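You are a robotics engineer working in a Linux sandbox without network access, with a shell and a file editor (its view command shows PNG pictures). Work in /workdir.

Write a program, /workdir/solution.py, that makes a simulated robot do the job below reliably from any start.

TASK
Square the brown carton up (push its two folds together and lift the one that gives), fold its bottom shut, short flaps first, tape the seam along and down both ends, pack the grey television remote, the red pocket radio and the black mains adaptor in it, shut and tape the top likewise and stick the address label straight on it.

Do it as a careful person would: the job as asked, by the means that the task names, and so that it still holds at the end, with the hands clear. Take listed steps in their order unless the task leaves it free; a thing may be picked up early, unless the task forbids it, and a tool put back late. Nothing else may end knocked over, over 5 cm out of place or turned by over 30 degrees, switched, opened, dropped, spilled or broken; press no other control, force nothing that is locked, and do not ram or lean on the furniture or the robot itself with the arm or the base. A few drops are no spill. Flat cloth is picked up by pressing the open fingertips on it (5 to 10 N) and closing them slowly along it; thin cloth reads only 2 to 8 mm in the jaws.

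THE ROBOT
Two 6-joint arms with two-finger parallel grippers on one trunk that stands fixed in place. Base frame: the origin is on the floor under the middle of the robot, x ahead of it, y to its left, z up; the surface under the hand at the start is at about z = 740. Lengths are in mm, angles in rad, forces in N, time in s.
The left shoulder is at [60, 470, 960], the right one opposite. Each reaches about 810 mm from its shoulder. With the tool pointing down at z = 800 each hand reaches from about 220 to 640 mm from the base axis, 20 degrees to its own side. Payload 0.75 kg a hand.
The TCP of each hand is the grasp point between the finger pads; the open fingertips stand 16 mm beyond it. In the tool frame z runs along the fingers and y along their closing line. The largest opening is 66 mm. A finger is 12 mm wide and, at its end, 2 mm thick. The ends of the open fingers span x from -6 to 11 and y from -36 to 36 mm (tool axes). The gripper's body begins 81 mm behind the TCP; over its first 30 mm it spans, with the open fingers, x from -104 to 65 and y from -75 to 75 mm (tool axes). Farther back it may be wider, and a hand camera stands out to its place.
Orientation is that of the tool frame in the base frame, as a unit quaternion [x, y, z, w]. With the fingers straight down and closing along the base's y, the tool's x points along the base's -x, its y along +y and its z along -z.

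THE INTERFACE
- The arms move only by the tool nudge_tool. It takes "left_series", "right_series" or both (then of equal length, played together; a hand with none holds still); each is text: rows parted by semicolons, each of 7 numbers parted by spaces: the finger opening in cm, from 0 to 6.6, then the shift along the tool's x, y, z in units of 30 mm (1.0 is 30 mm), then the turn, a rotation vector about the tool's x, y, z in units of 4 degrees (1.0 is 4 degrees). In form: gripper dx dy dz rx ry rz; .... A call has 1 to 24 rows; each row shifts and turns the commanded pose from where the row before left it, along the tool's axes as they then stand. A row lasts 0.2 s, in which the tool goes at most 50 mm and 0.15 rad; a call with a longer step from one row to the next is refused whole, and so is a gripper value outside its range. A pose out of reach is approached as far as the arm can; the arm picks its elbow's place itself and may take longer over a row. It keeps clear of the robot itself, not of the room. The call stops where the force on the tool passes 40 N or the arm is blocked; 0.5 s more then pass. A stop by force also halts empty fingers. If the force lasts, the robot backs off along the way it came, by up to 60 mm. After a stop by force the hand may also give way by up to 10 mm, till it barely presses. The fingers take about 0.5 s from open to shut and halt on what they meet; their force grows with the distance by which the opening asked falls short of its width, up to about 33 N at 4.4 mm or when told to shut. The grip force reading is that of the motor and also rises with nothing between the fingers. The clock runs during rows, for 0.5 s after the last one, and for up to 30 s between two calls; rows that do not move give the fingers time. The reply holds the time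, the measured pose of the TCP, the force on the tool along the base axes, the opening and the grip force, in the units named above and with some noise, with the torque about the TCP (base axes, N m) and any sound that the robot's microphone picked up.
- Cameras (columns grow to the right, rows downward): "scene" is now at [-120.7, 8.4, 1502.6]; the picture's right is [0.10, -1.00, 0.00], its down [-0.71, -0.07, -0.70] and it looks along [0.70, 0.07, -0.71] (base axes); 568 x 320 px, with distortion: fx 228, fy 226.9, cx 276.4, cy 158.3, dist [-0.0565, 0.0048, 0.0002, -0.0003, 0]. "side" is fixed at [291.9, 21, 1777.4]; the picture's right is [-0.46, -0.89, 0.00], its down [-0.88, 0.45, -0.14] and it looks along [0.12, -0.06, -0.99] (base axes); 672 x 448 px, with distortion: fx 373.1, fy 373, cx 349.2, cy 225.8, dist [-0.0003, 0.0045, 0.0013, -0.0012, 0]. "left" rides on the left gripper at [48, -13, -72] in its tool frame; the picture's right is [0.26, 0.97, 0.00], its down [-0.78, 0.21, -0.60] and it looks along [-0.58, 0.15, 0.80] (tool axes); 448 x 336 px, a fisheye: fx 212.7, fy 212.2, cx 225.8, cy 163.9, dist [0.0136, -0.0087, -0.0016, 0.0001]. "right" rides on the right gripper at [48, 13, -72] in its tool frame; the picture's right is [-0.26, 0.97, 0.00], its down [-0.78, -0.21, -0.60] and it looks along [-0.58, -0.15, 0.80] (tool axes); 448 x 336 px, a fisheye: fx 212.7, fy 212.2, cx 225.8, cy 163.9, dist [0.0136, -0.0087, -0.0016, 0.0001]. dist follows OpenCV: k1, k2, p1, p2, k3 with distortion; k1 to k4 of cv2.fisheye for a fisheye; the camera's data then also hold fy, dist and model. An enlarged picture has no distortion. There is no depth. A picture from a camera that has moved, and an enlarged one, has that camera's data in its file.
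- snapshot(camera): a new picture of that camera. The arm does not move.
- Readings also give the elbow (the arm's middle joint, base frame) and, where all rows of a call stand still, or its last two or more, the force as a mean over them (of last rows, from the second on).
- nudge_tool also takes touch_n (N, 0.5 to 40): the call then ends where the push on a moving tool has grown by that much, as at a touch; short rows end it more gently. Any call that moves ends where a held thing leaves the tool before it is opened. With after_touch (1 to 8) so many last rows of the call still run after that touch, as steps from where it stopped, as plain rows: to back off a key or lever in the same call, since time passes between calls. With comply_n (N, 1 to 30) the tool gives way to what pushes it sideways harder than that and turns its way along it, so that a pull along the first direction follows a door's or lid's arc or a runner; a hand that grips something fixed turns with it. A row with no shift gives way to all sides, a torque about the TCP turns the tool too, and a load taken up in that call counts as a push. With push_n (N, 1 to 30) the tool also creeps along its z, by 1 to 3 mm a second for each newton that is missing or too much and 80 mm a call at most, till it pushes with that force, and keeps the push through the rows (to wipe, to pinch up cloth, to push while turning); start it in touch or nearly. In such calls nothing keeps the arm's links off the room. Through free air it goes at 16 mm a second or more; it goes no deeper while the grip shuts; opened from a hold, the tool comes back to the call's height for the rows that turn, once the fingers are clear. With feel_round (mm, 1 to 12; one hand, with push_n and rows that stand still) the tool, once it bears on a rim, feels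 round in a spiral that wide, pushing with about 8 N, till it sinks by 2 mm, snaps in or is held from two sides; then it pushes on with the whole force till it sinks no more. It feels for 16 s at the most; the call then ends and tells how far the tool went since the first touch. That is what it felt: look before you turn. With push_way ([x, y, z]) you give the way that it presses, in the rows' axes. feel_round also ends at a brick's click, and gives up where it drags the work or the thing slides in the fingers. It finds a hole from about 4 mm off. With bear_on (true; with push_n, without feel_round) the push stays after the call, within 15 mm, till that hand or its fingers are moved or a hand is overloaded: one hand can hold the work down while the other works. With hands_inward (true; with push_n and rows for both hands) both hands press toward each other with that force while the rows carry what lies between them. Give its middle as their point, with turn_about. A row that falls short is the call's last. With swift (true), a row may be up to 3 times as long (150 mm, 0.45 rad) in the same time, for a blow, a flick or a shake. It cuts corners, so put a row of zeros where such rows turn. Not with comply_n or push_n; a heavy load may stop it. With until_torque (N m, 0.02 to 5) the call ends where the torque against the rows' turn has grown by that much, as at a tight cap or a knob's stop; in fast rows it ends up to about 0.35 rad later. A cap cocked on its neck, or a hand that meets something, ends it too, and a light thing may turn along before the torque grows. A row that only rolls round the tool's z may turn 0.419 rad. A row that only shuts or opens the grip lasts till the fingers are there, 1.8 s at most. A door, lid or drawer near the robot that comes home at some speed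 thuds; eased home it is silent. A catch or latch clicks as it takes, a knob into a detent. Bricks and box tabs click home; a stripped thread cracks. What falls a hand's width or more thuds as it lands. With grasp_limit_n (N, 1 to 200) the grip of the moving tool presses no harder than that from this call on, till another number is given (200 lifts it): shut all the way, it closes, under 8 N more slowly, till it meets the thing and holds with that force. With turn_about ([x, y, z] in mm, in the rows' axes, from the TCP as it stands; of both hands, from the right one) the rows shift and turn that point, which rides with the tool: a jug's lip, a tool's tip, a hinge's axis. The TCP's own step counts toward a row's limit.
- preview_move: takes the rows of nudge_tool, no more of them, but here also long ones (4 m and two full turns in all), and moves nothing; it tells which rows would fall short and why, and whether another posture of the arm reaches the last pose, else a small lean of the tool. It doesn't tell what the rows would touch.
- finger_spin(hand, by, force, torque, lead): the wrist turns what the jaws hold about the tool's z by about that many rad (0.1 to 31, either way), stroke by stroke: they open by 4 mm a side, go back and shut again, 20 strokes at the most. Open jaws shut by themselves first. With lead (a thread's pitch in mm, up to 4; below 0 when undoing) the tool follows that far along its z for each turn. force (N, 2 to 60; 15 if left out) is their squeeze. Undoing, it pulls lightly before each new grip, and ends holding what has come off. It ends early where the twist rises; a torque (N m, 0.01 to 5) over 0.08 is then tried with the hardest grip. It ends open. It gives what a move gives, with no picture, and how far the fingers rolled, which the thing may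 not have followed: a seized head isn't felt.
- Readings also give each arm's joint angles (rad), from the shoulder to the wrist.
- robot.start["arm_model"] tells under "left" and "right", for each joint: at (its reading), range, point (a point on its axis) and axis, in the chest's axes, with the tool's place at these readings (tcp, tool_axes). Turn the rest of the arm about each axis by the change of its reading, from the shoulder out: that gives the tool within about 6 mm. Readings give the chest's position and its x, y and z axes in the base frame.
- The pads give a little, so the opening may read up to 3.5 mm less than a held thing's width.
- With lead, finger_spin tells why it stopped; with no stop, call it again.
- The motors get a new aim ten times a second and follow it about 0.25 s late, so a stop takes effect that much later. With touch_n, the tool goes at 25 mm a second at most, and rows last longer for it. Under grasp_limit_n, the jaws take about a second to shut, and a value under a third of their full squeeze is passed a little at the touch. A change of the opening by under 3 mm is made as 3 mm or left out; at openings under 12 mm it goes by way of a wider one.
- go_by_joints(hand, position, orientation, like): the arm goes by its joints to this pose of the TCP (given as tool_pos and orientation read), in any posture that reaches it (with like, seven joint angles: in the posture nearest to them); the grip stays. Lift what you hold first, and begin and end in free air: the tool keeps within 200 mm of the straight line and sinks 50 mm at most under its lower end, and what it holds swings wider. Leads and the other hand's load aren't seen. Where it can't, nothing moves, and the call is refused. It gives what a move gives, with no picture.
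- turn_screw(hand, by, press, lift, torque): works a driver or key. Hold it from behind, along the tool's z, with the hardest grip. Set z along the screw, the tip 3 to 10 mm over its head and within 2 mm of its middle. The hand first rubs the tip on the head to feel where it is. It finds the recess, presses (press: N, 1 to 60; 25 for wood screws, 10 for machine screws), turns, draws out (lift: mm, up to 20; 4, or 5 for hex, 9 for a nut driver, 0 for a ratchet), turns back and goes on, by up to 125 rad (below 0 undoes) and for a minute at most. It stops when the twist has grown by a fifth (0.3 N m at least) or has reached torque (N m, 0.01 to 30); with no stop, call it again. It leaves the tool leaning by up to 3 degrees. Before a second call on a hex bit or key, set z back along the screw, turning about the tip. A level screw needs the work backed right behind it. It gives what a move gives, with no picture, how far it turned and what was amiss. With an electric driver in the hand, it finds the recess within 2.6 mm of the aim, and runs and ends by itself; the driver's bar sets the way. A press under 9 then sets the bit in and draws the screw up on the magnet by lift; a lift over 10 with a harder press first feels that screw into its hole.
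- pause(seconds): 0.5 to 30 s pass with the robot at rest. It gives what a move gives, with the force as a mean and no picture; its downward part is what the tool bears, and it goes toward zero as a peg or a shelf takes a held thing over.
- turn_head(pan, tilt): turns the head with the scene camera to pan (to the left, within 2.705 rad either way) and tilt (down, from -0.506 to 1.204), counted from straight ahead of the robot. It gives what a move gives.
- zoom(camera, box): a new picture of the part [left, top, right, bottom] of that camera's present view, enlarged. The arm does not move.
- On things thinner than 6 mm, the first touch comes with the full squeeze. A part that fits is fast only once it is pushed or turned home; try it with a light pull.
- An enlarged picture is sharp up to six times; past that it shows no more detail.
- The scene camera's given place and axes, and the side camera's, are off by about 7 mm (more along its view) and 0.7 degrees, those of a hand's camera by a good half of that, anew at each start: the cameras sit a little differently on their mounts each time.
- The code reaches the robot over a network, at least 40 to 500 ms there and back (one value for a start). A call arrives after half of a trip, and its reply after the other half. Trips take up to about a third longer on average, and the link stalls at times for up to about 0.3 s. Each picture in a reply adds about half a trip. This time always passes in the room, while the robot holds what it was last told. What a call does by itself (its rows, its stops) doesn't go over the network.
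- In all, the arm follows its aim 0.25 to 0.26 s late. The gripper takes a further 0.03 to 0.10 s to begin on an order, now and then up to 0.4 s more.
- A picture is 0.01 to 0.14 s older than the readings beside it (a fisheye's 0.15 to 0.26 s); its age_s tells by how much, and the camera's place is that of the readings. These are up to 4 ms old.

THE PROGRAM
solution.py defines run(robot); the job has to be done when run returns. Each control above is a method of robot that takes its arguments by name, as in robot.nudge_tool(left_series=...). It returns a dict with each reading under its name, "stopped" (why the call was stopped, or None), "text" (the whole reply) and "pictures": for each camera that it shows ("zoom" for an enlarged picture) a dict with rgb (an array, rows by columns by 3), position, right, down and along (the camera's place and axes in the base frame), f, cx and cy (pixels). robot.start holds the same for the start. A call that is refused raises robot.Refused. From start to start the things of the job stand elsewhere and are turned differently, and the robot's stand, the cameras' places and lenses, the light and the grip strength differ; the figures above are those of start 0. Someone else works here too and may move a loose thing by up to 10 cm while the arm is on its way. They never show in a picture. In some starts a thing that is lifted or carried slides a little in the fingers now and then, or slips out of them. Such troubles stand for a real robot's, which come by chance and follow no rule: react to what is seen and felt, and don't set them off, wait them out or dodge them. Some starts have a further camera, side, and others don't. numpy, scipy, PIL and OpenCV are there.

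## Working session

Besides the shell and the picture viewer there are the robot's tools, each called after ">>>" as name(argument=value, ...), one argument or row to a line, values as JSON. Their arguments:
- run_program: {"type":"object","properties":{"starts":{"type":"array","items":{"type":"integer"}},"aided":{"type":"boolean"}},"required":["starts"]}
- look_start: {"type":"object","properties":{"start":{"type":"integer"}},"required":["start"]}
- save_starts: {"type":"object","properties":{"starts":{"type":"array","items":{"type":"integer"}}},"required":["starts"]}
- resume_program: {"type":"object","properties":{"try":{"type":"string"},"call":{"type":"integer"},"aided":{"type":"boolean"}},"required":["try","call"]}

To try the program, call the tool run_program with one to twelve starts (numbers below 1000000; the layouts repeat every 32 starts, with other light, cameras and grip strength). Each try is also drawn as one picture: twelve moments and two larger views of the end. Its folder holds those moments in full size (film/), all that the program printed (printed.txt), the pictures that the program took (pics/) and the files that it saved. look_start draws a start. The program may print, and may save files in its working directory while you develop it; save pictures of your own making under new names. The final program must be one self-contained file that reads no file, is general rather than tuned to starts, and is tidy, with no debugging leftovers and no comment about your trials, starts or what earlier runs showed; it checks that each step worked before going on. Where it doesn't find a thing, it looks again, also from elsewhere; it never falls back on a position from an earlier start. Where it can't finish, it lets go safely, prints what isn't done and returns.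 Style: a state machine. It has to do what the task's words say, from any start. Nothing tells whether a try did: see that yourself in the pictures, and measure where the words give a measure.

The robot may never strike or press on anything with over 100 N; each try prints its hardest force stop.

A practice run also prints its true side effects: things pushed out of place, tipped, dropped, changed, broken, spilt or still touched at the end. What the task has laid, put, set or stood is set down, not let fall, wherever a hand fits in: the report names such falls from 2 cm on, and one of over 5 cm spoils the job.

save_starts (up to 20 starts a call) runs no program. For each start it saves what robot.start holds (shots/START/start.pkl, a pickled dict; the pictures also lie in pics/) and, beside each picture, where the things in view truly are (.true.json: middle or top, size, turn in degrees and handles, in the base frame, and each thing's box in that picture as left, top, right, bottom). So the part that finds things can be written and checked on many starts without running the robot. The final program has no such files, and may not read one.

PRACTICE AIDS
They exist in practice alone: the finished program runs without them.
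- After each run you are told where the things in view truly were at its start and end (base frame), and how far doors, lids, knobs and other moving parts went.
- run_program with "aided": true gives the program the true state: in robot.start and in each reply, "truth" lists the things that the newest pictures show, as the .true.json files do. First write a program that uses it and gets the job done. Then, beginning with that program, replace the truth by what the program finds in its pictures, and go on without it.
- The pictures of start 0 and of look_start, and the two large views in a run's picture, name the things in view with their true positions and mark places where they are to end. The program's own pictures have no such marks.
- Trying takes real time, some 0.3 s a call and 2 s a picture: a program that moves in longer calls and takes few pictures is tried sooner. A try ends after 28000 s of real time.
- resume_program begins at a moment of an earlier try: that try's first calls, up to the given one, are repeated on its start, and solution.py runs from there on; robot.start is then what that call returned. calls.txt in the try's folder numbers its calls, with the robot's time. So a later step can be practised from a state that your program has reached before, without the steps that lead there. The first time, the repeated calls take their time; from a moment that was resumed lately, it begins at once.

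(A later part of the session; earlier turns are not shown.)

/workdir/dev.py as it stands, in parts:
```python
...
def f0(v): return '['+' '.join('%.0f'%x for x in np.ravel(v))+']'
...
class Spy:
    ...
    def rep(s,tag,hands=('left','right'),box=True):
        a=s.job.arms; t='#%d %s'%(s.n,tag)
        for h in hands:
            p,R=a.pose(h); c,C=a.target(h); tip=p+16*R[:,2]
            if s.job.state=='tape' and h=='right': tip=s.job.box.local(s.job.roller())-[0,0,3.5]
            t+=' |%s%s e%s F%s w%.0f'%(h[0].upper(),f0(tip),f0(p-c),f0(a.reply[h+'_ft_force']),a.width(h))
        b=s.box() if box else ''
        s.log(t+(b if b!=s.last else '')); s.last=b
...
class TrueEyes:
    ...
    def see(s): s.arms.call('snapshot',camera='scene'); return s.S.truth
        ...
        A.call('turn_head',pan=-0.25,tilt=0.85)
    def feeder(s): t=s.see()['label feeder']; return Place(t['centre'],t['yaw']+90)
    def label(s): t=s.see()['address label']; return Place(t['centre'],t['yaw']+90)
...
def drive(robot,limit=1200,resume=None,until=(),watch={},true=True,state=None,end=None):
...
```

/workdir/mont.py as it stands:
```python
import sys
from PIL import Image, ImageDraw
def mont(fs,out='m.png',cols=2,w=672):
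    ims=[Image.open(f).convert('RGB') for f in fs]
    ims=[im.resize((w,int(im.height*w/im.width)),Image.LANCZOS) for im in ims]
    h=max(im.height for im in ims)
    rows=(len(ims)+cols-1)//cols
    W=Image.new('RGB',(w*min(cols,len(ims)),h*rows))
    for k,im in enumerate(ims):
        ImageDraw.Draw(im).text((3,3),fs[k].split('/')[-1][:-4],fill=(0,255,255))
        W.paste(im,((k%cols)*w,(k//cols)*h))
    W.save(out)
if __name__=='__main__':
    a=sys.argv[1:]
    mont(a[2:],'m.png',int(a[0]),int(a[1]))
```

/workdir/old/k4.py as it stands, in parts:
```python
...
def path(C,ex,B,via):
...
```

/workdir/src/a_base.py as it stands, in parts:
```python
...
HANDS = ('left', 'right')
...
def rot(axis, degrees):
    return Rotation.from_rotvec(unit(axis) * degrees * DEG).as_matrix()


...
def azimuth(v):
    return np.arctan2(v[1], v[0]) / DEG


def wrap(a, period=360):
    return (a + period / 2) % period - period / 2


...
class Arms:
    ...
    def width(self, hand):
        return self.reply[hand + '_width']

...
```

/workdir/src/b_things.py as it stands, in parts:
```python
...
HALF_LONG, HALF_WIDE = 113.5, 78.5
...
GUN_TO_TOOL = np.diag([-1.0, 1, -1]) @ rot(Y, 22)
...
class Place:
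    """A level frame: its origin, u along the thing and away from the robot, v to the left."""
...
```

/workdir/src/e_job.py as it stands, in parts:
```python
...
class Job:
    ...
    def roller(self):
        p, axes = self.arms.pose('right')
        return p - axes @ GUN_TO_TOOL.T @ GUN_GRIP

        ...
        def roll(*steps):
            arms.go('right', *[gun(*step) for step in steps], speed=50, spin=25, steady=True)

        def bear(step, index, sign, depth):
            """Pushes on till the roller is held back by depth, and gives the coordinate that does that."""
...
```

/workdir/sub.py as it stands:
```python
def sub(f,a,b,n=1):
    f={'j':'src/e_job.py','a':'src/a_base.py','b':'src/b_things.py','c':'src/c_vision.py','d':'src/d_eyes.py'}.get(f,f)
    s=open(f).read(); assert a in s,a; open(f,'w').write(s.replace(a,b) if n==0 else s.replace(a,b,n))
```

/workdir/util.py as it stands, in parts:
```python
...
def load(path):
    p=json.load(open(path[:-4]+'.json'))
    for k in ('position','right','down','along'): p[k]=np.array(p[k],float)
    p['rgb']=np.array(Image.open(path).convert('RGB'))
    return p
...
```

```bash
cd /workdir; cat > solution.py <<'EOF'
import sys; sys.path.insert(0,'/workdir')
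from dev import *
def run(robot):
    drive(robot,1100,watch={'turn_over':(600,),'spread':(500,)})
EOF
```

```text
(no output)
```

>>> run_program(
  starts=[13,29,22],
  aided=true,
)

```text
start 13: the program ran to its end; ended at 242 s after 134 calls; force stops 1, the hardest at 46 N; side effects: none; picture: runs/029_start13/film.png
truly, at the start (base frame, mm): brown carton middle [383.0, -131.0, 742.0], turned -88.0 degrees; grey television remote middle [367.0, 111.0, 750.0], turned -88.0 degrees; brown carton inside top [343.0, -132.0, 818.0], turned -88.0 degrees; red pocket radio middle [323.0, 44.0, 754.0], turned 89.0 degrees; black mains adaptor middle [545.0, 80.0, 755.0], turned -90.0 degrees; address label middle [629.0, -100.0, 815.0], turned -90.0 degrees; brown carton back wall middle [388.0, -280.0, 751.0], turned to 178.0 degrees (shut 90.0, open 0.0); brown carton back bottom flap middle [304.0, -283.0, 751.0], turned to 0.0 degrees (shut 90.0, open 0.0); brown carton front bottom flap middle [299.0, -133.0, 742.0], turned to 0.0 degrees (shut 90.0, open 0.0); brown carton left wall middle [381.0, -96.0, 748.0], turned to 2.0 degrees (shut 90.0, open 0.0); brown carton back top flap middle [471.0, -278.0, 751.0], turned to 0.0 degrees (shut 90.0, open 0.0); brown carton right bottom flap middle [309.0, -318.0, 744.0], turned to -0.0 degrees (shut 90.0, open 0.0); brown carton left bottom flap middle [302.0, -98.0, 748.0], turned to 0.0 degrees (shut 90.0, open 0.0); brown carton front top flap middle [466.0, -128.0, 742.0], turned to 0.0 degrees (shut 90.0, open 0.0); brown carton left top flap middle [461.0, -93.0, 748.0], turned to 0.0 degrees (shut 90.0, open 0.0); label feeder middle [655.0, -100.0, 777.0], turned -90.0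 degrees
truly, at the end (base frame, mm): brown carton middle [290.0, -462.0, 895.0], turned -178.0 degrees; grey television remote middle [367.0, 111.0, 750.0], turned -88.0 degrees; brown carton inside top [291.0, -502.0, 819.0], turned -178.0 degrees; red pocket radio middle [321.0, 58.0, 754.0], turned 92.0 degrees; black mains adaptor middle [545.0, 80.0, 755.0], turned -90.0 degrees; address label middle [629.0, -100.0, 815.0], turned -90.0 degrees; brown carton front bottom flap middle [292.0, -531.0, 865.0], turned to 52.3 degrees (shut 90.0, open 0.0); brown carton front top flap middle [287.0, -378.0, 895.0], turned to 0.4 degrees (shut 90.0, open 0.0); brown carton left bottom flap middle [365.0, -503.0, 819.0], turned to 87.2 degrees (shut 90.0, open 0.0); brown carton left wall middle [401.0, -459.0, 819.0], turned to 89.9 degrees (shut 90.0, open 0.0); brown carton right bottom flap middle [217.0, -508.0, 819.0], turned to 87.1 degrees (shut 90.0, open 0.0); brown carton left top flap middle [395.0, -379.0, 819.0], turned to 6.1 degrees (shut 90.0, open 0.0); brown carton right wall middle [178.0, -466.0, 819.0], turned to 89.9 degrees (shut 90.0, open 0.0); brown carton back bottom flap middle [292.0, -541.0, 760.0], turned to 28.8 degrees (shut 90.0, open 0.0); brown carton right top flap middle [176.0, -386.0, 819.0], turned to 1.5 degrees (shut 90.0, open 0.0); brown carton back wall middle [289.0, -462.0, 742.0], turned to 90.1 degrees (shut 90.0, open 0.0)
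truly, parts that move: brown carton back wall turns from 90 (shut) to 0 (open) degrees: 178 at the start, 45 to 178 on the way, 90.1 at the end; brown carton back bottom flap turns from 90 (shut) to 0 (open) degrees: 0 at the start, -7.2 to 90.3 on the way, 28.8 at the end; brown carton front bottom flap turns from 90 (shut) to 0 (open) degrees: 0 at the start, 0 to 90.7 on the way, 52.3 at the end; brown carton left wall turns from 90 (shut) to 0 (open) degrees: 2 at the start, 2 to 135 on the way, 89.9 at the end; brown carton back top flap turns from 90 (shut) to 0 (open) degrees: 0 at the start, -2.4 to 2.6 on the way, -0.1 at the end; brown carton right bottom flap turns from 90 (shut) to 0 (open) degrees: -0 at the start, -0.6 to 146 on the way, 87.1 at the end; brown carton left bottom flap turns from 90 (shut) to 0 (open) degrees: 0 at the start, 0 to 150.2 on the way, 87.2 at the end; brown carton front top flap turns from 90 (shut) to 0 (open) degrees: 0 at the start, -0.1 to 5.9 on the way, 0.4 at the end

start 29: the program ran to its end; ended at 245 s after 146 calls; force stops 3, the hardest at 40 N; side effects: parcel gun on the floor; parcel is still touched; parcel back is still touched; picture: runs/029_start29/film.png
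truly, at the start (base frame, mm): brown carton middle [425.0, -130.0, 742.0], turned -90.0 degrees; grey television remote middle [390.0, 125.0, 750.0], turned -90.0 degrees; brown carton inside top [385.0, -130.0, 818.0], turned -90.0 degrees; red pocket radio middle [370.0, 42.0, 754.0], turned -90.0 degrees; black mains adaptor middle [545.0, 80.0, 755.0], turned -90.0 degrees; address label middle [629.0, -100.0, 815.0], turned -90.0 degrees; brown carton left bottom flap middle [345.0, -95.0, 748.0], turned to 0.0 degrees (shut 90.0, open 0.0); brown carton front bottom flap middle [341.0, -130.0, 742.0], turned to 0.0 degrees (shut 90.0, open 0.0); brown carton left wall middle [425.0, -95.0, 748.0], turned to 2.0 degrees (shut 90.0, open 0.0); brown carton back bottom flap middle [341.0, -280.0, 751.0], turned to 0.0 degrees (shut 90.0, open 0.0); brown carton back wall middle [425.0, -280.0, 751.0], turned to 178.0 degrees (shut 90.0, open 0.0); brown carton right bottom flap middle [345.0, -315.0, 744.0], turned to -0.0 degrees (shut 90.0, open 0.0); brown carton left top flap middle [505.0, -95.0, 748.0], turned to 0.0 degrees (shut 90.0, open 0.0); brown carton front top flap middle [509.0, -130.0, 742.0], turned to 0.0 degrees (shut 90.0, open 0.0); brown carton back top flap middle [509.0, -280.0, 751.0], turned to 0.0 degrees (shut 90.0, open 0.0); label feeder middle [655.0, -100.0, 777.0], turned -90.0 degrees
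truly, at the end (base frame, mm): brown carton middle [290.0, -66.0, 861.0], turned -179.0 degrees; grey television remote middle [390.0, 125.0, 750.0], turned -90.0 degrees; brown carton inside top [291.0, -143.0, 901.0], turned -179.0 degrees; red pocket radio middle [367.0, 55.0, 754.0], turned -87.0 degrees; black mains adaptor middle [545.0, 80.0, 755.0], turned -90.0 degrees; address label middle [629.0, -100.0, 815.0], turned -90.0 degrees; brown carton back wall middle [290.0, -220.0, 861.0], turned to 91.0 degrees (shut 90.0, open 0.0); brown carton front top flap middle [290.0, -66.0, 778.0], turned to 0.5 degrees (shut 90.0, open 0.0); brown carton back top flap middle [290.0, -219.0, 778.0], turned to 0.9 degrees (shut 90.0, open 0.0); brown carton back bottom flap middle [289.0, -189.0, 930.0], turned to 53.0 degrees (shut 90.0, open 0.0); brown carton front bottom flap middle [290.0, -97.0, 930.0], turned to 52.9 degrees (shut 90.0, open 0.0); brown carton left bottom flap middle [364.0, -141.0, 905.0], turned to 87.9 degrees (shut 90.0, open 0.0); brown carton right bottom flap middle [216.0, -145.0, 905.0], turned to 87.9 degrees (shut 90.0, open 0.0); brown carton left wall middle [402.0, -141.0, 861.0], turned to 89.0 degrees (shut 90.0, open 0.0); brown carton right wall middle [178.0, -145.0, 861.0], turned to 89.0 degrees (shut 90.0, open 0.0); brown carton left top flap middle [402.0, -141.0, 782.0], turned to -0.0 degrees (shut 90.0, open 0.0)
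truly, parts that move: brown carton left bottom flap turns from 90 (shut) to 0 (open) degrees: 0 at the start, 0 to 142.2 on the way, 87.9 at the end; brown carton front bottom flap turns from 90 (shut) to 0 (open) degrees: 0 at the start, 0 to 90.3 on the way, 52.9 at the end; brown carton left wall turns from 90 (shut) to 0 (open) degrees: 2 at the start, 2 to 135 on the way, 89 at the end; brown carton back bottom flap turns from 90 (shut) to 0 (open) degrees: 0 at the start, -7.1 to 90.3 on the way, 53 at the end; brown carton back wall turns from 90 (shut) to 0 (open) degrees: 178 at the start, 45 to 178 on the way, 91 at the end; brown carton right bottom flap turns from 90 (shut) to 0 (open) degrees: -0 at the start, -0 to 141.6 on the way, 87.9 at the end; brown carton left top flap turns from 90 (shut) to 0 (open) degrees: 0 at the start, 0 to 0 on the way, -0 at the end; brown carton front top flap turns from 90 (shut) to 0 (open) degrees: 0 at the start, -0.5 to 5.4 on the way, 0.5 at the end

start 22: the program ran to its end; ended at 8 s after 5 calls; force stops 0; side effects: none; picture: runs/029_start22/film.png
truly, at the start (base frame, mm): brown carton middle [422.0, -155.0, 742.0], turned -87.0 degrees; grey television remote middle [403.0, 121.0, 750.0], turned -95.0 degrees; brown carton inside top [382.0, -157.0, 818.0], turned -87.0 degrees; red pocket radio middle [371.0, 48.0, 754.0], turned -89.0 degrees; black mains adaptor middle [567.0, 48.0, 755.0], turned -75.0 degrees; address label middle [642.0, -84.0, 815.0], turned -94.0 degrees; brown carton back bottom flap middle [345.0, -308.0, 751.0], turned to 0.0 degrees (shut 90.0, open 0.0); brown carton front bottom flap middle [338.0, -159.0, 742.0], turned to 0.0 degrees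 (shut 90.0, open 0.0); brown carton back wall middle [429.0, -304.0, 751.0], turned to 178.0 degrees (shut 90.0, open 0.0); brown carton left bottom flap middle [340.0, -123.0, 748.0], turned to 0.0 degrees (shut 90.0, open 0.0); brown carton right bottom flap middle [351.0, -343.0, 744.0], turned to -0.0 degrees (shut 90.0, open 0.0); brown carton left wall middle [420.0, -120.0, 748.0], turned to 2.0 degrees (shut 90.0, open 0.0); brown carton right wall middle [430.0, -340.0, 744.0], turned to 2.0 degrees (shut 90.0, open 0.0); brown carton back top flap middle [513.0, -300.0, 751.0], turned to 0.0 degrees (shut 90.0, open 0.0); brown carton front top flap middle [505.0, -151.0, 742.0], turned to 0.0 degrees (shut 90.0, open 0.0); brown carton left top flap middle [500.0, -116.0, 748.0], turned to 0.0 degrees (shut 90.0, open 0.0)
truly, at the end (base frame, mm): brown carton middle [422.0, -155.0, 742.0], turned -87.0 degrees; grey television remote middle [403.0, 121.0, 750.0], turned -95.0 degrees; brown carton inside top [382.0, -157.0, 818.0], turned -87.0 degrees; red pocket radio middle [371.0, 48.0, 754.0], turned -89.0 degrees; black mains adaptor middle [567.0, 48.0, 755.0], turned -75.0 degrees; address label middle [642.0, -84.0, 815.0], turned -94.0 degrees; red tape gun middle [443.0, -524.0, 769.0], turned 12.0 degrees; brown carton right bottom flap middle [351.0, -343.0, 744.0], turned to -0.0 degrees (shut 90.0, open 0.0); brown carton back bottom flap middle [345.0, -308.0, 751.0], turned to 0.0 degrees (shut 90.0, open 0.0); brown carton right wall middle [430.0, -340.0, 744.0], turned to 2.0 degrees (shut 90.0, open 0.0); brown carton back wall middle [429.0, -304.0, 751.0], turned to 178.0 degrees (shut 90.0, open 0.0); brown carton right top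 flap middle [510.0, -336.0, 744.0], turned to -0.0 degrees (shut 90.0, open 0.0); brown carton back top flap middle [513.0, -300.0, 751.0], turned to 0.0 degrees (shut 90.0, open 0.0); mug middle [120.0, -860.0, 847.0], turned 110.0 degrees
truly, parts that move: brown carton back bottom flap turns from 90 (shut) to 0 (open) degrees: 0 at the start, 0 to 0 on the way, 0 at the end; brown carton front bottom flap turns from 90 (shut) to 0 (open) degrees: 0 at the start, 0 to 0 on the way, 0 at the end; brown carton back wall turns from 90 (shut) to 0 (open) degrees: 178 at the start, 178 to 178 on the way, 178 at the end; brown carton left bottom flap turns from 90 (shut) to 0 (open) degrees: 0 at the start, 0 to 0 on the way, 0 at the end; brown carton right bottom flap turns from 90 (shut) to 0 (open) degrees: -0 at the start, -0 to -0 on the way, -0 at the end; brown carton left wall turns from 90 (shut) to 0 (open) degrees: 2 at the start, 2 to 2 on the way, 2 at the end; brown carton right wall turns from 90 (shut) to 0 (open) degrees: 2 at the start, 2 to 2 on the way, 2 at the end; brown carton back top flap turns from 90 (shut) to 0 (open) degrees: 0 at the start, 0 to 0 on the way, 0 at the end
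```

```bash
cd /workdir; for s in 13 29 22; do grep -E "^==|STOP|Trouble|Error" runs/029_start$s/log.txt | tr '\n' ' ' | cut -c1-1200; echo; done
```

```text
== survey call 0 t 0 == square call 7 t 6 == stand call 21 t 43 == fold_short call 33 t 66 == fold_long call 70 t 134 == take_gun call 85 t 159 == tape call 93 t 174      #118 STOP stopped in row 3 (right hand): the arm was blocked; the commanded pose is now the measured      #119 STOP stopped in row 4 (right hand): the arm was blocked; the commanded pose is now the measured == return_gun call 124 t 224      #126 STOP stopped in row 7 (right hand): the arm was blocked; the commanded pose is now the measured      #128 STOP stopped in row 16 (right hand): the force on the tool passed its limit at 46 N (the readin == turn_over call 133 t 242 Traceback (most recent call last):  File "/workdir/src/e_job.py", line 276, in turn_overjob.Trouble: the left hand does not reach [ 286. -357.  956.] 

== survey call 0 t 0 == square call 7 t 6 == stand call 21 t 42 == fold_short call 33 t 63 == fold_long call 70 t 126      #76 STOP stopped in row 3 (left hand): the force on the tool passed its limit at 40 N (the readings == take_gun call 86 t 150 == tape call 94 t 165      #117 STOP stopped in row 5 (right hand): the force on the tool passed its limit at 40 N (the reading      #118 STOP stopped in row 4 (right hand): the force on the tool passed its limit at 40 N (the reading      #120 STOP stopped in row 1 (right hand): the arm was blocked (hand on something outside); the comman      #121 STOP stopped in row 5 (right hand): the arm was blocked (hand on something outside); the comman == return_gun call 127 t 213 == turn_over call 136 t 231 Traceback (most recent call last):  File "/workdir/src/e_job.py", line 280, in turn_overjob.Trouble: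 the left wrist cannot follow to [302. -60. 917.] 

== survey call 0 t 0 Traceback (most recent call last):  File "/workdir/src/e_job.py", line 27, in surveyKeyError: 'label feeder' 
```

```bash
cd /workdir; cat > lg.sh <<'EOF'
#!/bin/bash
# usage: lg.sh start from to   (call numbers)
d=$(ls -d /workdir/runs/${RUN:-*}_start$1 | sort -V | tail -1)
awk -v a=${2:-0} -v b=${3:-99999} '{n=$0; if(match(n,/#[0-9]+/)){k=substr(n,RSTART+1,RLENGTH-1)+0}} k>=a&&k<=b' $d/log.txt | sed -E 's/ w(66|50|60|40)//g; s/^ +#[0-9]+ /   /; s/stopped in row [0-9]+ //; s/ e\[-?[012] -?[012] -?[012]\]//g' | cut -c1-${W:-190}
EOF
chmod +x lg.sh; ./lg.sh 13 8 124
```

```text
#9 square:45 |L[379 -8 801] F[-13 17 2] |R[390 -390 800] e[-2 3 0] F[3 0 5] w21
#10 square:46 |L[379 -9 751] F[2 -1 5] |R[391 -391 754] F[4 -0 6] w21
#11 square:47 |L[378 -11 742] e[-0 -2 4] F[5 -3 11] |R[392 -392 745] e[-1 0 4] F[-0 -1 21] w21 || in[344 -135 822] y-88 t2 sq2
#12 square:48 |R[395 -374 781] e[4 -15 0] F[-2 -15 -8] w23 || in[347 -128 822] y-88 t2 sq15
#13 square:50 |R[393 -207 898] e[6 5 18] F[-6 -7 16] w23 |L[377 -8 757] e[-2 5 -12] F[12 -12 -15] || in[347 -128 830] y-88 t7 sq102
#14 square:52 |R[393 -204 897] e[6 8 22] F[5 3 27] w23 || in[347 -129 831] y-88 t7 sq104
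#15 square:53 |L[373 129 918] F[-2 -0 -9] || in[347 -119 818] y-88 t0 sq98
#16 square:54 |R[383 -137 855] e[-0 0 7] F[-11 -11 7] w21 || in[340 -139 818] y-87 t0 sq135
#18 square:56 |R[387 -248 896] e[-0 4 10] F[9 6 9] w21 || in[341 -144 819] y-87 t0 sq90
#19 square:57 |R[386 -264 984] F[-0 0 -8] w21 || in[341 -144 818] y-87 t0 sq89
#20 square:58 |L[327 401 1059] e[-2 0 4] F[-1 -1 -10] |R[327 -538 1055] F[13 -2 4]
== stand call 21 t 43
#23 stand:74 |R[234 -151 1009] e[-3 -2 -2] F[-1 4 5]
#24 stand:75 |R[235 -147 891] F[-2 5 5]
#25 stand:76 |R[306 -146 891] F[-3 -10 6]
#26 stand:77 |R[309 -142 900] e[3 4 8] F[-0 -7 13] w3 || in[341 -144 818] y-87 t0 sq90 bb-7
#27 stand:78 |R[370 -197 972] e[-0 2 -3] F[14 14 3] w2 || in[376 -123 920] y-9 t76 sq88 bb-2
#28 stand:79 |R[365 -223 954] e[-1 3 2] F[12 11 3] w2 || in[370 -144 911] y-10 t83 sq89
#29 stand:80 |R[362 -250 935] F[11 10 3] w2 || in[366 -167 903] y-9 t91 sq90
#30 stand:81 |R[363 -252 935] F[12 7 1] || in[366 -165 901] y-9 sq90
#31 stand:82 |R[362 -252 1023] F[-0 -2 -8]
#32 stand:83 |R[328 -536 1053] e[-1 3 -2] F[12 -3 6]
== fold_short call 33 t 66
#35 crease_short:111 |R[257 -142 1004] F[-8 -13 -5]
#36 crease_short:112 |R[257 -138 953] F[2 3 6]
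#37 crease_short:113 |R[257 -138 953] F[-0 -1 4] w2 || in[365 -164 901] y-9 sq90
#38 crease_short:114 |R[279 -144 950] F[-12 -10 -3] w2 || in[370 -164 902] y-7 sq89 rb23
#39 crease_short:115 |R[297 -145 937] F[-16 -11 0] w2 || in[370 -163 901] y-8 sq90 rb48
#40 crease_short:116 |R[305 -146 931] e[-1 2 4] F[14 12 4] w25 || in[373 -164 901] y-8 sq90 rb43
#41 crease_short:117 |R[321 -149 919] F[12 12 6] w46 || in[374 -164 901] y-8 sq89 rb55
#42 crease_short:118 |R[328 -150 924] F[9 12 6] w45 || in[374 -165 901] y-8 sq89 rb66
#43 crease_short:119 |R[327 -151 893] F[4 3 10] w45 || in[372 -166 901] y-7 sq89 bt2 rb109
#44 crease_short:120 |R[270 -142 983] F[7 9 0] w52 || in[363 -164 901] y-7 sq89 rb55
#45 crease_short:121 |R[269 -140 915] F[2 4 8] w52 || in[363 -164 901] y-7 sq89 rb78
#46 crease_short:123 |R[269 -141 881] F[2 5 10] w52 || in[364 -163 901] y-7 sq88 rb122
#47 crease_short:124 |R[267 -142 879] F[8 10 4] w21 || in[368 -163 902] y-6 sq88 rb145
#49 crease_short:126 |R[266 -141 879] F[7 10 5] w44 || in[369 -163 901] y-6 sq88 rb135
#50 crease_short:127 |R[272 -142 1000] e[-0 -0 -3] F[-2 0 -9] w44 || in[360 -162 901] y-6 sq88 rb85
#51 fold_short:89 |R[327 -538 1056] F[12 -2 6]
#53 crease_short:111 |R[471 -156 1000] e[-0 1 -3] F[-20 -13 -9]
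#54 crease_short:112 |R[471 -156 950] e[-2 1 -5] F[18 14 4]
#55 crease_short:113 |R[472 -156 949] e[-1 2 -6] F[17 13 4] w2 || in[358 -166 901] y-4 sq88 rb85
#56 crease_short:114 |R[454 -156 958] e[3 -1 8] F[13 11 2] w2 || in[359 -167 907] y-4 t91 sq87 lb21 rb85
#57 crease_short:115 |R[433 -155 939] e[1 -2 3] F[5 2 9] w3 || in[354 -166 904] y-6 t92 sq88 lb49 rb85
#58 crease_short:116 |R[424 -153 926] F[-3 -4 1] w24 || in[342 -166 901] y-6 sq89 lb43 rb85
#59 crease_short:117 |R[410 -152 920] F[-3 -6 1] w46 || in[337 -166 901] y-6 sq89 lb42 rb85
#60 crease_short:118 |R[401 -148 930] e[-2 2 7] F[-10 -9 2] w46 || in[331 -163 901] y-6 sq88 lb42 rb85
#61 crease_short:119 |R[406 -144 913] e[2 6 19] F[3 3 28] w47 || in[340 -161 906] y-6 sq88 bt-2 ft4 lb74 rb85
#62 crease_short:120 |R[457 -157 982] e[-4 -0 -1] F[-17 -12 -7] w52 || in[332 -163 901] y-7 sq88 lb42 rb85
#63 crease_short:121 |R[461 -154 918] e[0 2 5] F[3 3 10] w52 || in[332 -163 901] y-7 sq88 lb49 rb85
#64 crease_short:123 |R[459 -154 884] e[0 1 4] F[5 3 11] w52 || in[343 -164 908] y-7 sq87 lb139 rb85
#65 crease_short:124 |R[462 -155 879] F[-16 -11 1] w21 || in[360 -169 914] y-5 sq88 lb150 rb84
#67 crease_short:126 |R[463 -156 878] F[-13 -9 2] w44 || in[357 -169 913] y-5 sq88 lb141 rb84
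#68 crease_short:127 |R[455 -156 1001] F[-3 -2 -9] w44 || in[362 -166 901] y-9 sq88 lb88 rb84
#69 fold_short:89 |R[326 -537 1056] e[-3 2 1] F[13 -2 7]
== fold_long call 70 t 134
#73 fold_long:153 |L[387 -32 1012] F[-8 12 -1] |R[343 -285 1012] F[2 -2 6]
#74 fold_long:154 |L[384 -53 961] F[-10 16 -3] |R[345 -259 961] F[-11 -5 -3]
#75 fold_long:156 |L[387 -81 961] e[8 5 1] F[-13 24 -2] |R[355 -234 961] e[3 -4 1] F[-11 -12 -2] || in[370 -159 901] y-9 sq88 bb15 fb15 lb88 rb85
#76 fold_long:156 |L[381 -100 952] e[5 4 0] F[-8 24 1] w59 |R[355 -214 953] F[-9 -13 0] || in[367 -159 901] y-9 sq90 bb36 fb37 lb88 rb86
#77 fold_long:156 |L[375 -119 942] e[1 -1 4] F[-8 27 0] w59 |R[356 -198 938] F[-12 -14 2] || in[364 -163 901] y-8 sq90 bb60 bt3 fb57 lb88 rb88
#78 fold_long:156 |L[372 -129 926] e[-1 -1 6] F[-5 20 5] w59 |R[360 -186 924] e[1 2 3] F[3 -4 10] || in[364 -163 901] y-8 sq90 bb78 bt2 fb79
#79 fold_long:157 |L[369 -131 921] e[-3 -3 2] F[-1 9 6] |R[361 -182 911] e[1 3 4] F[2 -4 14] || in[365 -161 901] y-8 sq90 fb85 ft2
#80 fold_long:158 |L[292 -154 920] F[11 -18 3] || in[360 -159 901] y-8 sq92 fb86 ft2
#81 fold_long:159 |L[290 -155 915] e[-3 0 2] F[2 2 13] w61 || in[360 -159 901] y-8 sq92 ft2
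#82 fold_long:160 |L[291 -154 915] F[5 -12 20]
#83 fold_long:161 |R[353 -223 969] F[-1 1 -9]
#84 fold_long:162 |R[326 -538 1056] e[-3 1 1] F[0 1 -10]
== take_gun call 85 t 159
#87 take_gun:180 |R[404 -533 839] e[-1 3 1] F[-14 1 1] || in[360 -158 901] y-8 sq92 ft3
#88 take_gun:181 |R[402 -532 779] e[-2 4 1] F[5 -0 4]
#89 take_gun:182 |R[407 -541 752] e[3 -4 4] F[-16 4 10]
#90 take_gun:183 |R[408 -542 749] e[3 -5 1] F[-7 2 7] w22
#91 take_gun:184 |R[465 -418 951] e[-1 3 -3] F[8 -4 -7] w22
#92 take_gun:185 |R[467 -423 1168] e[1 -2 -6] F[-2 -1 -12] w22
== tape call 93 t 174
#95 tape:215 |R[143 -0 -50] e[-3 3 -11] F[5 1 1] w22
#96 tape:216 |R[137 1 -59] e[2 1 -5] F[20 4 -12] w22
#97 tape:217 |R[134 0 -54] F[20 6 -14] w22 || in[360 -157 901] y-8 sq92 ft3
#98 tape:218 |R[129 -3 -53] e[6 -5 4] F[24 3 -12] w22
   heard: rip
#99 tape:219 |R[118 -6 2] e[6 -8 3] F[24 3 -9] w22
#100 tape:220 |R[104 -6 4] e[6 -9 6] F[24 3 -10] w24
#101 tape:220 |R[102 -5 1] e[5 -9 8] F[6 -2 2] w24
#102 tape:220 |R[102 -5 -2] e[5 -9 9] F[8 -2 3] w24
#103 tape:221 |R[65 -5 -8] e[10 -11 6] F[24 1 -11] w27 || in[359 -158 901] y-8 sq92 ft3
#104 tape:223 |L[287 -157 954] e[-3 -2 -5] F[-1 2 -8] || in[288 -156 901] y0 sq90 bb54 fb56 lb88 rb87
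#105 tape:224 |L[388 -106 932] e[-4 -2 7] F[-1 -7 9] w20 || in[296 -101 903] y-1 t89 sq87 bb53 fb78 ft3
#106 tape:225 |L[393 -105 915] F[-8 8 7] w20 || in[297 -97 901] y-2 sq87 bb53 ft3
#107 tape:226 |L[393 -103 915] F[8 -15 22] w20 || in[297 -96 901] y-2 sq87 bb53 ft4
   heard: snap
#109 tape:227 |R[-103 1 3] e[4 -1 10] F[11 8 -11] w22 || in[297 -95 901] y-2 sq88 bb16 bt-2 ft5 lb102 rb93
#110 tape:230 |R[-112 2 2] e[6 1 10] F[6 2 8] w22 || in[297 -95 901] y-2 sq88 bb16 ft5 lb102 rb93
#111 tape:230 |R[-121 2 1] e[6 0 9] F[10 9 -10] w22 || in[297 -94 901] y-2 sq88 bb16 bt-2 ft5 lb102 rb95
#112 tape:230 |R[-130 3 1] e[5 0 11] F[8 8 -11] w22 || in[297 -94 901] y-2 sq88 bb17 bt-2 ft5 lb102 rb96
#113 tape:233 |R[-131 5 -1] e[-6 0 5] F[-2 2 11] w22 || in[297 -94 901] y-2 sq88 bb18 bt-2 ft5 lb102 rb96
#114 tape:234 |R[-123 8 -3] e[-13 0 7] F[-14 -8 12] w22 || in[297 -94 901] y-2 sq88 bb18 ft5 lb103 rb94
#115 tape:235 |R[-118 13 -37] e[-11 2 15] F[-13 -4 29] w26 || in[297 -94 901] y-2 sq88 bb18 ft5 lb103 rb93
#116 tape:238 |R[-108 9 -40] e[-5 1 12] F[-5 -3 0] w27 || in[297 -94 901] y-2 sq88 bb20 ft5 lb103 rb93
#117 tape:238 |R[-106 8 -39] e[-5 -1 14] F[-8 -7 8] w28
   STOP (right hand): the arm was blocked; the commanded pose is now the measured
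#118 tape:238 |R[-100 10 -33] F[1 -4 2] w28 || in[297 -94 901] y-2 sq87 bb18 ft5 lb99 rb93
   STOP (right hand): the arm was blocked; the commanded pose is now the measured
#119 tape:238 |R[-90 10 -33] F[2 -0 3] w28 || in[297 -93 901] y-2 sq87 bb16 ft6 lb96 rb93
#120 tape:241 |R[-117 11 -26] e[-0 -1 6] F[9 6 -11] w27 || in[297 -94 901] y-2 sq87 bb18 ft6 lb92
#121 tape:242 |R[-126 9 72] e[-2 -0 -3] F[-0 1 -16] w22 || in[297 -95 901] y-2 sq87 bb25 bt-2 ft5
#122 tape:243 |L[395 -102 1038] e[2 4 52] F[2 -2 -7] w20 || in[299 -102 901] y-4 sq88 bb25 fb54 rb88
#123 tape:244 |L[324 406 1058] e[-5 6 4] F[10 -3 5]
== return_gun call 124 t 224
```

```bash
cd /workdir; python3 - <<'EOF'
from sub import sub
sub('dev.py',"""            t+=' |%s%s e""","""            g=s.truth.get('red tape gun')
            if s.job.state in('take_gun','tape','return_gun') and h=='right' and g and g['t']==s.t and a.width(h)<35:
                G=R@GUN_TO_TOOL.T; c0=np.array(g['centre'],float); d=G.T@(np.array(g['handles'][0])-c0); an=wrap(azimuth(d)-azimuth([-93,-17]))
                N=c0+G@rot(Z,an)@[140,-51,1]; t+=' gun%s a%.0f'%(f0(G.T@(N-s.job.roller())),an)
            t+=' |%s%s e""")
sub('dev.py',"def feeder(s): t=s.see()['label feeder']; return Place(t['centre'],t['yaw']+90)","def feeder(s): t=s.see()['address label']; return Place(np.array(t['centre'])+[26,0,0],t['yaw']+90)")
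EOF
python3 -c "
import json
d=json.load(open('shots/0/pics/000_scene.true.json'))
for t in (d if isinstance(d,list) else d['things']):
    if 'gun' in t['name']: print(t)"
./lg.sh 29 70 104
```

```text
{'name': 'red tape gun', 'centre': [405.0, -460.0, 769.0], 'size': [307.0, 125.0, 58.0], 'yaw': 10.0, 'tilt': 0, 'foot_top_z': [740.0, 798.0], 'handles': [[316.0, -493.0, 769.0]], 'box': [387, 167, 442, 242]}
#73 fold_long:153 |L[400 -45 1014] F[-10 13 -2] |R[351 -297 1013] F[1 -2 7]
#74 fold_long:154 |L[398 -67 962] F[-11 16 -2] |R[355 -275 965] F[-10 -4 -1]
#75 fold_long:156 |L[396 -94 960] e[5 4 0] F[-11 26 -1] |R[362 -247 958] e[1 -4 -2] F[-10 -13 2] || in[375 -175 901] y-11 sq89 bb14 fb16 lb83 rb82
   STOP (left hand): the force on the tool passed its limit at 40 N (the readings
#76 fold_long:156 |L[402 -105 958] F[10 -13 8] |R[370 -235 957] F[3 -1 2] || in[382 -177 901] y-12 sq90 bb26 fb27 lb84 rb84
#77 fold_long:156 |L[395 -127 943] e[9 4 5] F[-10 26 2] w59 |R[370 -215 939] e[3 -5 1] F[-9 -13 2] || in[379 -179 901] y-11 sq89 bb55 bt2 fb53 lb88 rb88
#78 fold_long:156 |L[386 -141 924] e[2 -1 3] F[-7 24 2] w59 |R[366 -201 922] F[4 -5 11] || in[375 -178 901] y-11 sq89 bb78 fb80
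#79 fold_long:157 |L[383 -142 920] F[0 8 6] w59 |R[367 -196 911] e[-2 2 3] F[1 -6 15] || in[375 -175 901] y-11 sq89 fb85 ft2
#80 fold_long:158 |L[300 -162 914] e[-3 4 -5] F[8 -13 0] || in[369 -172 901] y-11 sq91 bt-2 ft2
#81 fold_long:159 |L[299 -170 915] e[-4 -3 2] F[-6 23 3]
#82 fold_long:160 |L[298 -170 914] F[9 -23 15] || in[369 -172 901] y-11 sq91 bt-2 ft3
#83 fold_long:161 |R[359 -237 972] e[-2 1 5] F[0 1 -9] || in[369 -171 901] y-11 sq91 bt-2 ft3
#84 fold_long:162 |R[327 -540 1059] e[-2 -1 4] F[1 0 -8] || in[369 -171 901] y-11 sq91 bt-3 ft3
== take_gun call 86 t 150
#88 take_gun:180 |R[404 -535 840] F[-13 2 3]
#89 take_gun:181 |R[404 -537 779] F[3 -1 5]
#90 take_gun:182 |R[402 -535 746] e[-3 1 -2] F[-12 1 7]
#91 take_gun:183 |R[403 -535 746] F[-7 1 6] w22 || in[369 -170 901] y-11 sq91 bt-3 ft3
#92 take_gun:184 |R[467 -422 954] F[10 -2 -1] w22 || in[369 -170 901] y-11 sq91 bt-3 ft4
#93 take_gun:185 |R[468 -421 1167] e[2 1 -7] F[-0 -2 -12] w22
== tape call 94 t 165
#96 tape:215 |R[145 -1 -48] e[-1 2 -9] F[4 2 2] w22
#97 tape:216 |R[135 -0 -61] e[2 -0 -9] F[21 3 -14] w22
#98 tape:217 |R[135 1 -54] F[4 1 -13] w22
#99 tape:218 |R[129 -1 -51] e[5 -5 6] F[22 2 -12] w22
   heard: rip
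#100 tape:219 |R[118 -3 4] e[3 -7 6] F[25 2 -10] w22 || in[369 -170 901] y-11 sq91 bt-3 ft3
#101 tape:220 |R[104 -4 4] e[4 -8 7] F[24 3 -9] w24 || in[368 -170 901] y-11 sq91 bt-3 ft3
#102 tape:220 |R[104 -4 4] e[2 -9 13] F[7 -1 3] w24
   heard: rip
#103 tape:221 |R[66 -4 -2] e[9 -11 7] F[25 1 -12] w27 || in[365 -172 903] y-11 sq91 ft2
#104 tape:223 |L[293 -170 973] e[-6 1 13] F[-0 -2 -7] || in[283 -155 904] y0 sq90 bb53 fb53 lb87 rb87
```

```bash
cd /workdir; ls runs/029_start13/film runs/029_start13/pics | tr '\n' ' ' | cut -c1-900; python3 mont.py 3 448 $(ls runs/029_start13/pics/*zoom.png | sort -V | sed -n '5,7p') $(ls runs/029_start29/pics/*zoom.png | sort -V | sed -n '5,7p')
```

```text
runs/029_start13/film: 00_0s.png 01_12s.png 02_33s.png 03_58s.png 04_72s.png 05_94s.png 06_106s.png 07_134s.png 08_150s.png 09_174s.png 10_211s.png 11_242s.png  runs/029_start13/pics: 000_left.json 000_left.png 000_right.json 000_right.png 000_scene.json 000_scene.png 000_side.json 000_side.png 006_scene.json 006_scene.png 007_side.json 007_side.png 008_zoom.json 008_zoom.png 009_scene.json 009_scene.png 027_zoom.json 027_zoom.png 028_scene.json 028_scene.png 042_zoom.json 042_zoom.png 043_scene.json 043_scene.png 067_scene.json 067_scene.png 090_zoom.json 090_zoom.png 091_scene.json 091_scene.png 108_zoom.json 108_zoom.png 109_scene.json 109_scene.png 117_zoom.json 117_zoom.png 118_scene.json 118_scene.png 152_zoom.json 152_zoom.png 162_zoom.json 162_zoom.png 163_scene.json 163_scene.png 
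```

View /workdir/m.png

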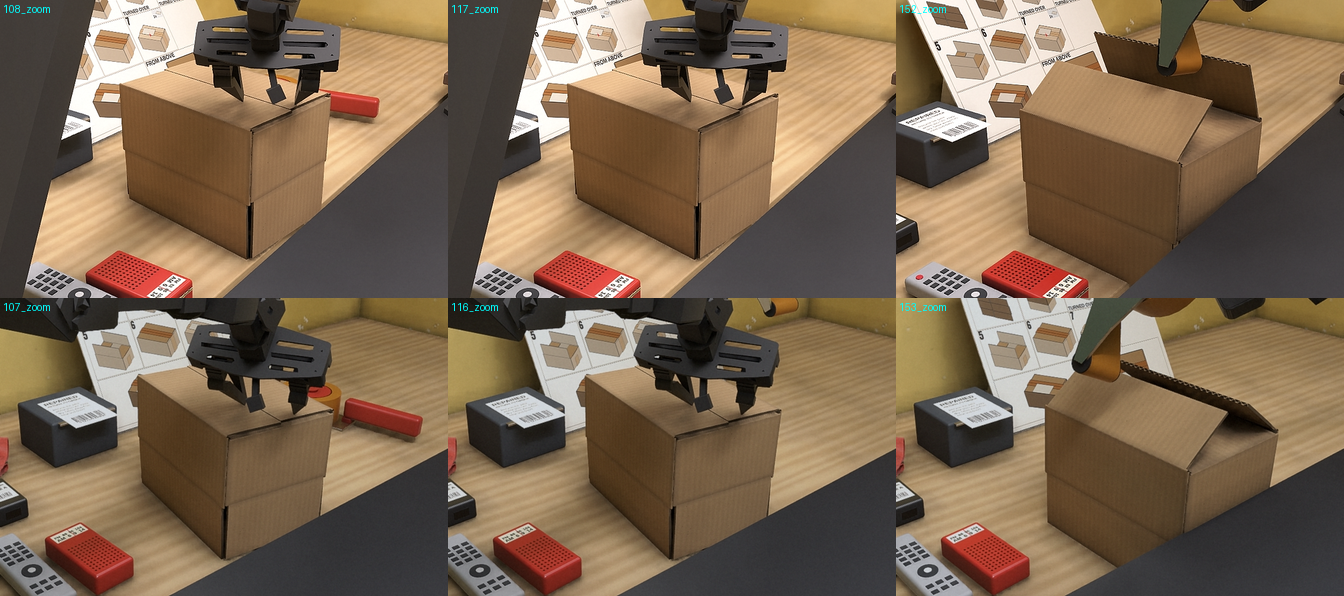

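```bash
cd /workdir; python3 - <<'EOF'
from sub import sub
sub('j',"""        roll((far, -8, 18), (far, 0, 18), (HALF_LONG - 8, 2, 18))
        top = bear((HALF_LONG - 25, 2, 18), 1, -1, 7)
""","""        roll((far, 8, 18))
        roll((far - 2, 20, 18), (HALF_LONG - 4, 20, 18))
        top = bear((HALF_LONG - 10, 5, 18), 1, -1, 7)
""")
sub('a',"""        self.adrift = set()
""","""        self.adrift = set(HANDS)
""")
sub('a','''        """Takes the readings for the motors' aim, which is not known exactly after a stop."""
''','''        """After a stop the motors aim at where the hand is."""
''')
sub('a',"""        self.adrift.add(hand)
""","")
sub('a',"A move to a given pose then makes the motors' aim known again.","The first time, a move to a given pose makes the motors' aim known.")
EOF
cat > solution.py <<'EOF'
import sys; sys.path.insert(0,'/workdir')
from dev import *
def run(robot):
    drive(robot,1100,(29,85),until=('turn_over',),watch={'tape':(300,'side',1)})
EOF
```

```text
(no output)
```

>>> resume_program(
  try="029_start13",
  call=85,
  aided=true,
)

```text
start 13: the program ran to its end; ended at 244 s after 69 calls; force stops 1, the hardest at 48 N; side effects: none; picture: runs/030_start13/film.png
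truly, at the start (base frame, mm): brown carton middle [383.0, -131.0, 742.0], turned -88.0 degrees; grey television remote middle [367.0, 111.0, 750.0], turned -88.0 degrees; brown carton inside top [343.0, -132.0, 818.0], turned -88.0 degrees; red pocket radio middle [323.0, 44.0, 754.0], turned 89.0 degrees; black mains adaptor middle [545.0, 80.0, 755.0], turned -90.0 degrees; address label middle [629.0, -100.0, 815.0], turned -90.0 degrees; brown carton back wall middle [388.0, -280.0, 751.0], turned to 178.0 degrees (shut 90.0, open 0.0); brown carton back bottom flap middle [304.0, -283.0, 751.0], turned to 0.0 degrees (shut 90.0, open 0.0); brown carton front bottom flap middle [299.0, -133.0, 742.0], turned to 0.0 degrees (shut 90.0, open 0.0); brown carton left wall middle [381.0, -96.0, 748.0], turned to 2.0 degrees (shut 90.0, open 0.0); brown carton back top flap middle [471.0, -278.0, 751.0], turned to 0.0 degrees (shut 90.0, open 0.0); brown carton right bottom flap middle [309.0, -318.0, 744.0], turned to -0.0 degrees (shut 90.0, open 0.0); brown carton left bottom flap middle [302.0, -98.0, 748.0], turned to 0.0 degrees (shut 90.0, open 0.0); brown carton front top flap middle [466.0, -128.0, 742.0], turned to 0.0 degrees (shut 90.0, open 0.0); brown carton left top flap middle [461.0, -93.0, 748.0], turned to 0.0 degrees (shut 90.0, open 0.0); label feeder middle [655.0, -100.0, 777.0], turned -90.0 degrees
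truly, at the end (base frame, mm): brown carton middle [310.0, -188.0, 861.0], turned -129.0 degrees; grey television remote middle [367.0, 111.0, 750.0], turned -88.0 degrees; brown carton inside top [370.0, -236.0, 901.0], turned -129.0 degrees; red pocket radio middle [321.0, 58.0, 754.0], turned 92.0 degrees; black mains adaptor middle [545.0, 80.0, 755.0], turned -90.0 degrees; address label middle [629.0, -100.0, 815.0], turned -90.0 degrees; brown carton right bottom flap middle [324.0, -293.0, 905.0], turned to 87.0 degrees (shut 90.0, open 0.0); brown carton right wall middle [301.0, -323.0, 861.0], turned to 89.8 degrees (shut 90.0, open 0.0); brown carton back bottom flap middle [407.0, -266.0, 932.0], turned to 49.7 degrees (shut 90.0, open 0.0); red tape gun middle [444.0, -374.0, 827.0], turned -22.0 degrees; brown carton back wall middle [430.0, -284.0, 861.0], turned to 90.2 degrees (shut 90.0, open 0.0); brown carton front bottom flap middle [334.0, -207.0, 930.0], turned to 52.7 degrees (shut 90.0, open 0.0); brown carton right top flap middle [300.0, -323.0, 782.0], turned to 0.1 degrees (shut 90.0, open 0.0); brown carton back top flap middle [431.0, -284.0, 778.0], turned to -1.5 degrees (shut 90.0, open 0.0); brown carton left bottom flap middle [416.0, -178.0, 905.0], turned to 87.3 degrees (shut 90.0, open 0.0)
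truly, parts that move: brown carton back wall turns from 90 (shut) to 0 (open) degrees: 178 at the start, 45 to 178 on the way, 90.2 at the end; brown carton back bottom flap turns from 90 (shut) to 0 (open) degrees: 0 at the start, -7.2 to 90.3 on the way, 49.7 at the end; brown carton front bottom flap turns from 90 (shut) to 0 (open) degrees: 0 at the start, 0 to 90.3 on the way, 52.7 at the end; brown carton left wall turns from 90 (shut) to 0 (open) degrees: 2 at the start, 2 to 135 on the way, 89.8 at the end; brown carton back top flap turns from 90 (shut) to 0 (open) degrees: 0 at the start, -2.4 to 2.6 on the way, -1.5 at the end; brown carton right bottom flap turns from 90 (shut) to 0 (open) degrees: -0 at the start, -0.6 to 146 on the way, 87 at the end; brown carton left bottom flap turns from 90 (shut) to 0 (open) degrees: 0 at the start, 0 to 150.2 on the way, 87.3 at the end; brown carton front top flap turns from 90 (shut) to 0 (open) degrees: 0 at the start, -0.1 to 3.9 on the way, 1 at the end
```

```bash
cd /workdir; ./lg.sh 13 89
```

```text
#89 take_gun:182 |R[406 -540 751] e[1 -4 2] F[-15 3 10]
#90 take_gun:183 gun[9 -3 -0] a-3 |R[407 -542 749] e[2 -6 1] F[-11 2 6] w22
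#91 take_gun:184 gun[6 -1 -12] a-1 |R[466 -417 953] e[-0 4 -1] F[10 -3 -5] w22
#92 take_gun:185 gun[4 -0 -12] a-1 |R[468 -423 1167] e[2 -2 -7] F[-2 -1 -12] w22
== tape call 93 t 174
#95 tape:215 gun[7 -5 -13] a-1 |R[143 -0 -49] e[-3 3 -10] F[5 1 1] w22
#97 tape:216 gun[7 -4 -13] a-1 |R[136 1 -59] e[2 1 -6] F[21 4 -12] w22
#99 tape:217 gun[6 -4 -13] a-1 |R[134 -1 -54] F[11 4 -12] w22 || in[360 -157 901] y-8 sq92 ft3
#101 tape:218 gun[8 1 -13] a1 |R[129 -3 -53] e[6 -6 3] F[22 4 -12] w22
#103 tape:219 gun[8 3 -14] a1 |R[127 -3 7] e[3 -5 2] F[2 -2 -12] w22
#105 tape:220 gun[8 2 -13] a1 |R[111 -2 19] F[22 6 -9] w22
#107 tape:221 gun[7 -1 -13] a-0 |R[104 -0 18] e[2 -3 12] F[7 2 5] w22
#109 tape:222 gun[8 -3 -12] a-0 |R[41 0 17] e[1 -4 12] F[16 4 -4] w22
   heard: rip
#111 tape:224 |L[289 -155 952] e[-1 -0 -7] F[-1 0 -8] || in[360 -158 901] y-8 sq92 ft2
#113 tape:225 |L[392 -103 924] F[0 -2 6] w20
#115 tape:226 |L[394 -105 917] e[1 -1 4] F[3 -3 6] w20 || in[360 -159 901] y-8 sq92 ft2
#117 tape:227 |L[394 -104 915] F[3 -7 18] w20 || in[360 -158 901] y-8 sq92 ft2
   heard: snap
#120 tape:228 gun[5 -2 -8] a0 |R[-105 4 16] e[2 0 10] F[9 10 -9] w22
   heard: rip
#122 tape:231 gun[5 -3 -8] a-0 |R[-124 4 7] e[-0 1 7] F[2 2 4] w22 || in[360 -158 901] y-8 sq92 bb53 ft3
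#124 tape:234 gun[5 -5 -8] a-1 |R[-126 -1 -14] F[1 2 6] w22 || in[360 -157 901] y-8 sq92 bb53 ft3
   heard: rip
#126 tape:235 gun[4 -12 -8] a-2 |R[-120 -2 -20] e[-4 -2 -2] F[-11 -8 3] w22
   heard: rip
#128 tape:236 gun[3 -16 -7] a-4 |R[-118 -2 -65] F[-7 -3 6] w22
#130 tape:239 gun[4 -17 -8] a-4 |R[-117 -0 -61] F[-7 -3 -17] w22
#132 tape:239 gun[4 -15 -7] a-3 |R[-125 2 -60] e[-8 1 2] F[-11 -1 -13] w22
#134 tape:239 gun[4 -15 -6] a-3 |R[-130 5 -57] e[-10 2 5] F[-13 -0 -9] w22
#136 tape:239 gun[4 -16 -6] a-4 |R[-134 4 -53] e[-11 0 9] F[-15 1 -6] w22 || in[361 -156 901] y-8 sq92 bb53 ft4
#138 tape:242 gun[6 -14 -6] a-3 |R[-153 -2 -62] F[6 6 -11] w22 || in[361 -156 901] y-8 sq92 bb50 ft3
#140 tape:243 gun[6 -16 -7] a-4 |R[-152 -2 42] e[-1 1 -8] F[1 -0 -15] w22
#142 tape:244 |L[395 -103 981] e[2 2 -6] F[-1 1 -8] w20 || in[361 -159 901] y-8 sq92 bb50 fb53 lb88 rb88
#144 tape:245 |L[326 405 1058] e[-3 4 3] F[13 -4 5]
== return_gun call 146 t 227
   heard: snap
#147 return_gun:252 gun[5 -8 -14] a-3 |R[465 -420 1168] e[-0 1 -4] F[-14 6 -4] w22 || in[450 -250 901] y42 sq90 bb50 fb53 lb88 rb87
#148 return_gun:253 gun[5 -7 -13] a-3 |R[466 -421 966] e[-0 1 -3] F[-11 5 3] w22
#149 return_gun:254 gun[4 -8 -13] a-3 |R[465 -421 953] F[-12 6 4] w22
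   STOP (right hand): the force on the tool passed its limit at 48 N (the readin
#150 return_gun:255 gun[7 10 -21] a1 |R[411 -364 909] F[-18 -0 -5] w22 || in[384 -243 901] y56 sq90 bb50 fb53 lb87 rb87
#151 return_gun:256 |R[413 -364 912] e[2 1 3] F[-6 0 -6] || in[370 -236 901] y51 sq90 bb50 fb53 lb87 rb87
#152 return_gun:257 |R[413 -364 1008] e[2 -0 9] F[-2 1 -6]
#153 return_gun:258 |R[326 -538 1061] e[-3 0 6] F[11 -2 7]
== turn_over call 154 t 244
```

```bash
cd /workdir; ls runs/030_start13/pics/*zoom.png | sort -V | wc -l; python3 mont.py 4 336 $(ls runs/030_start13/pics/*zoom.png | sort -V | tail -26 | sed -n '4p;5p;7p;8p;11p;12p;13p;15p;16p;20p;21p;24p')
```

```text
29
```

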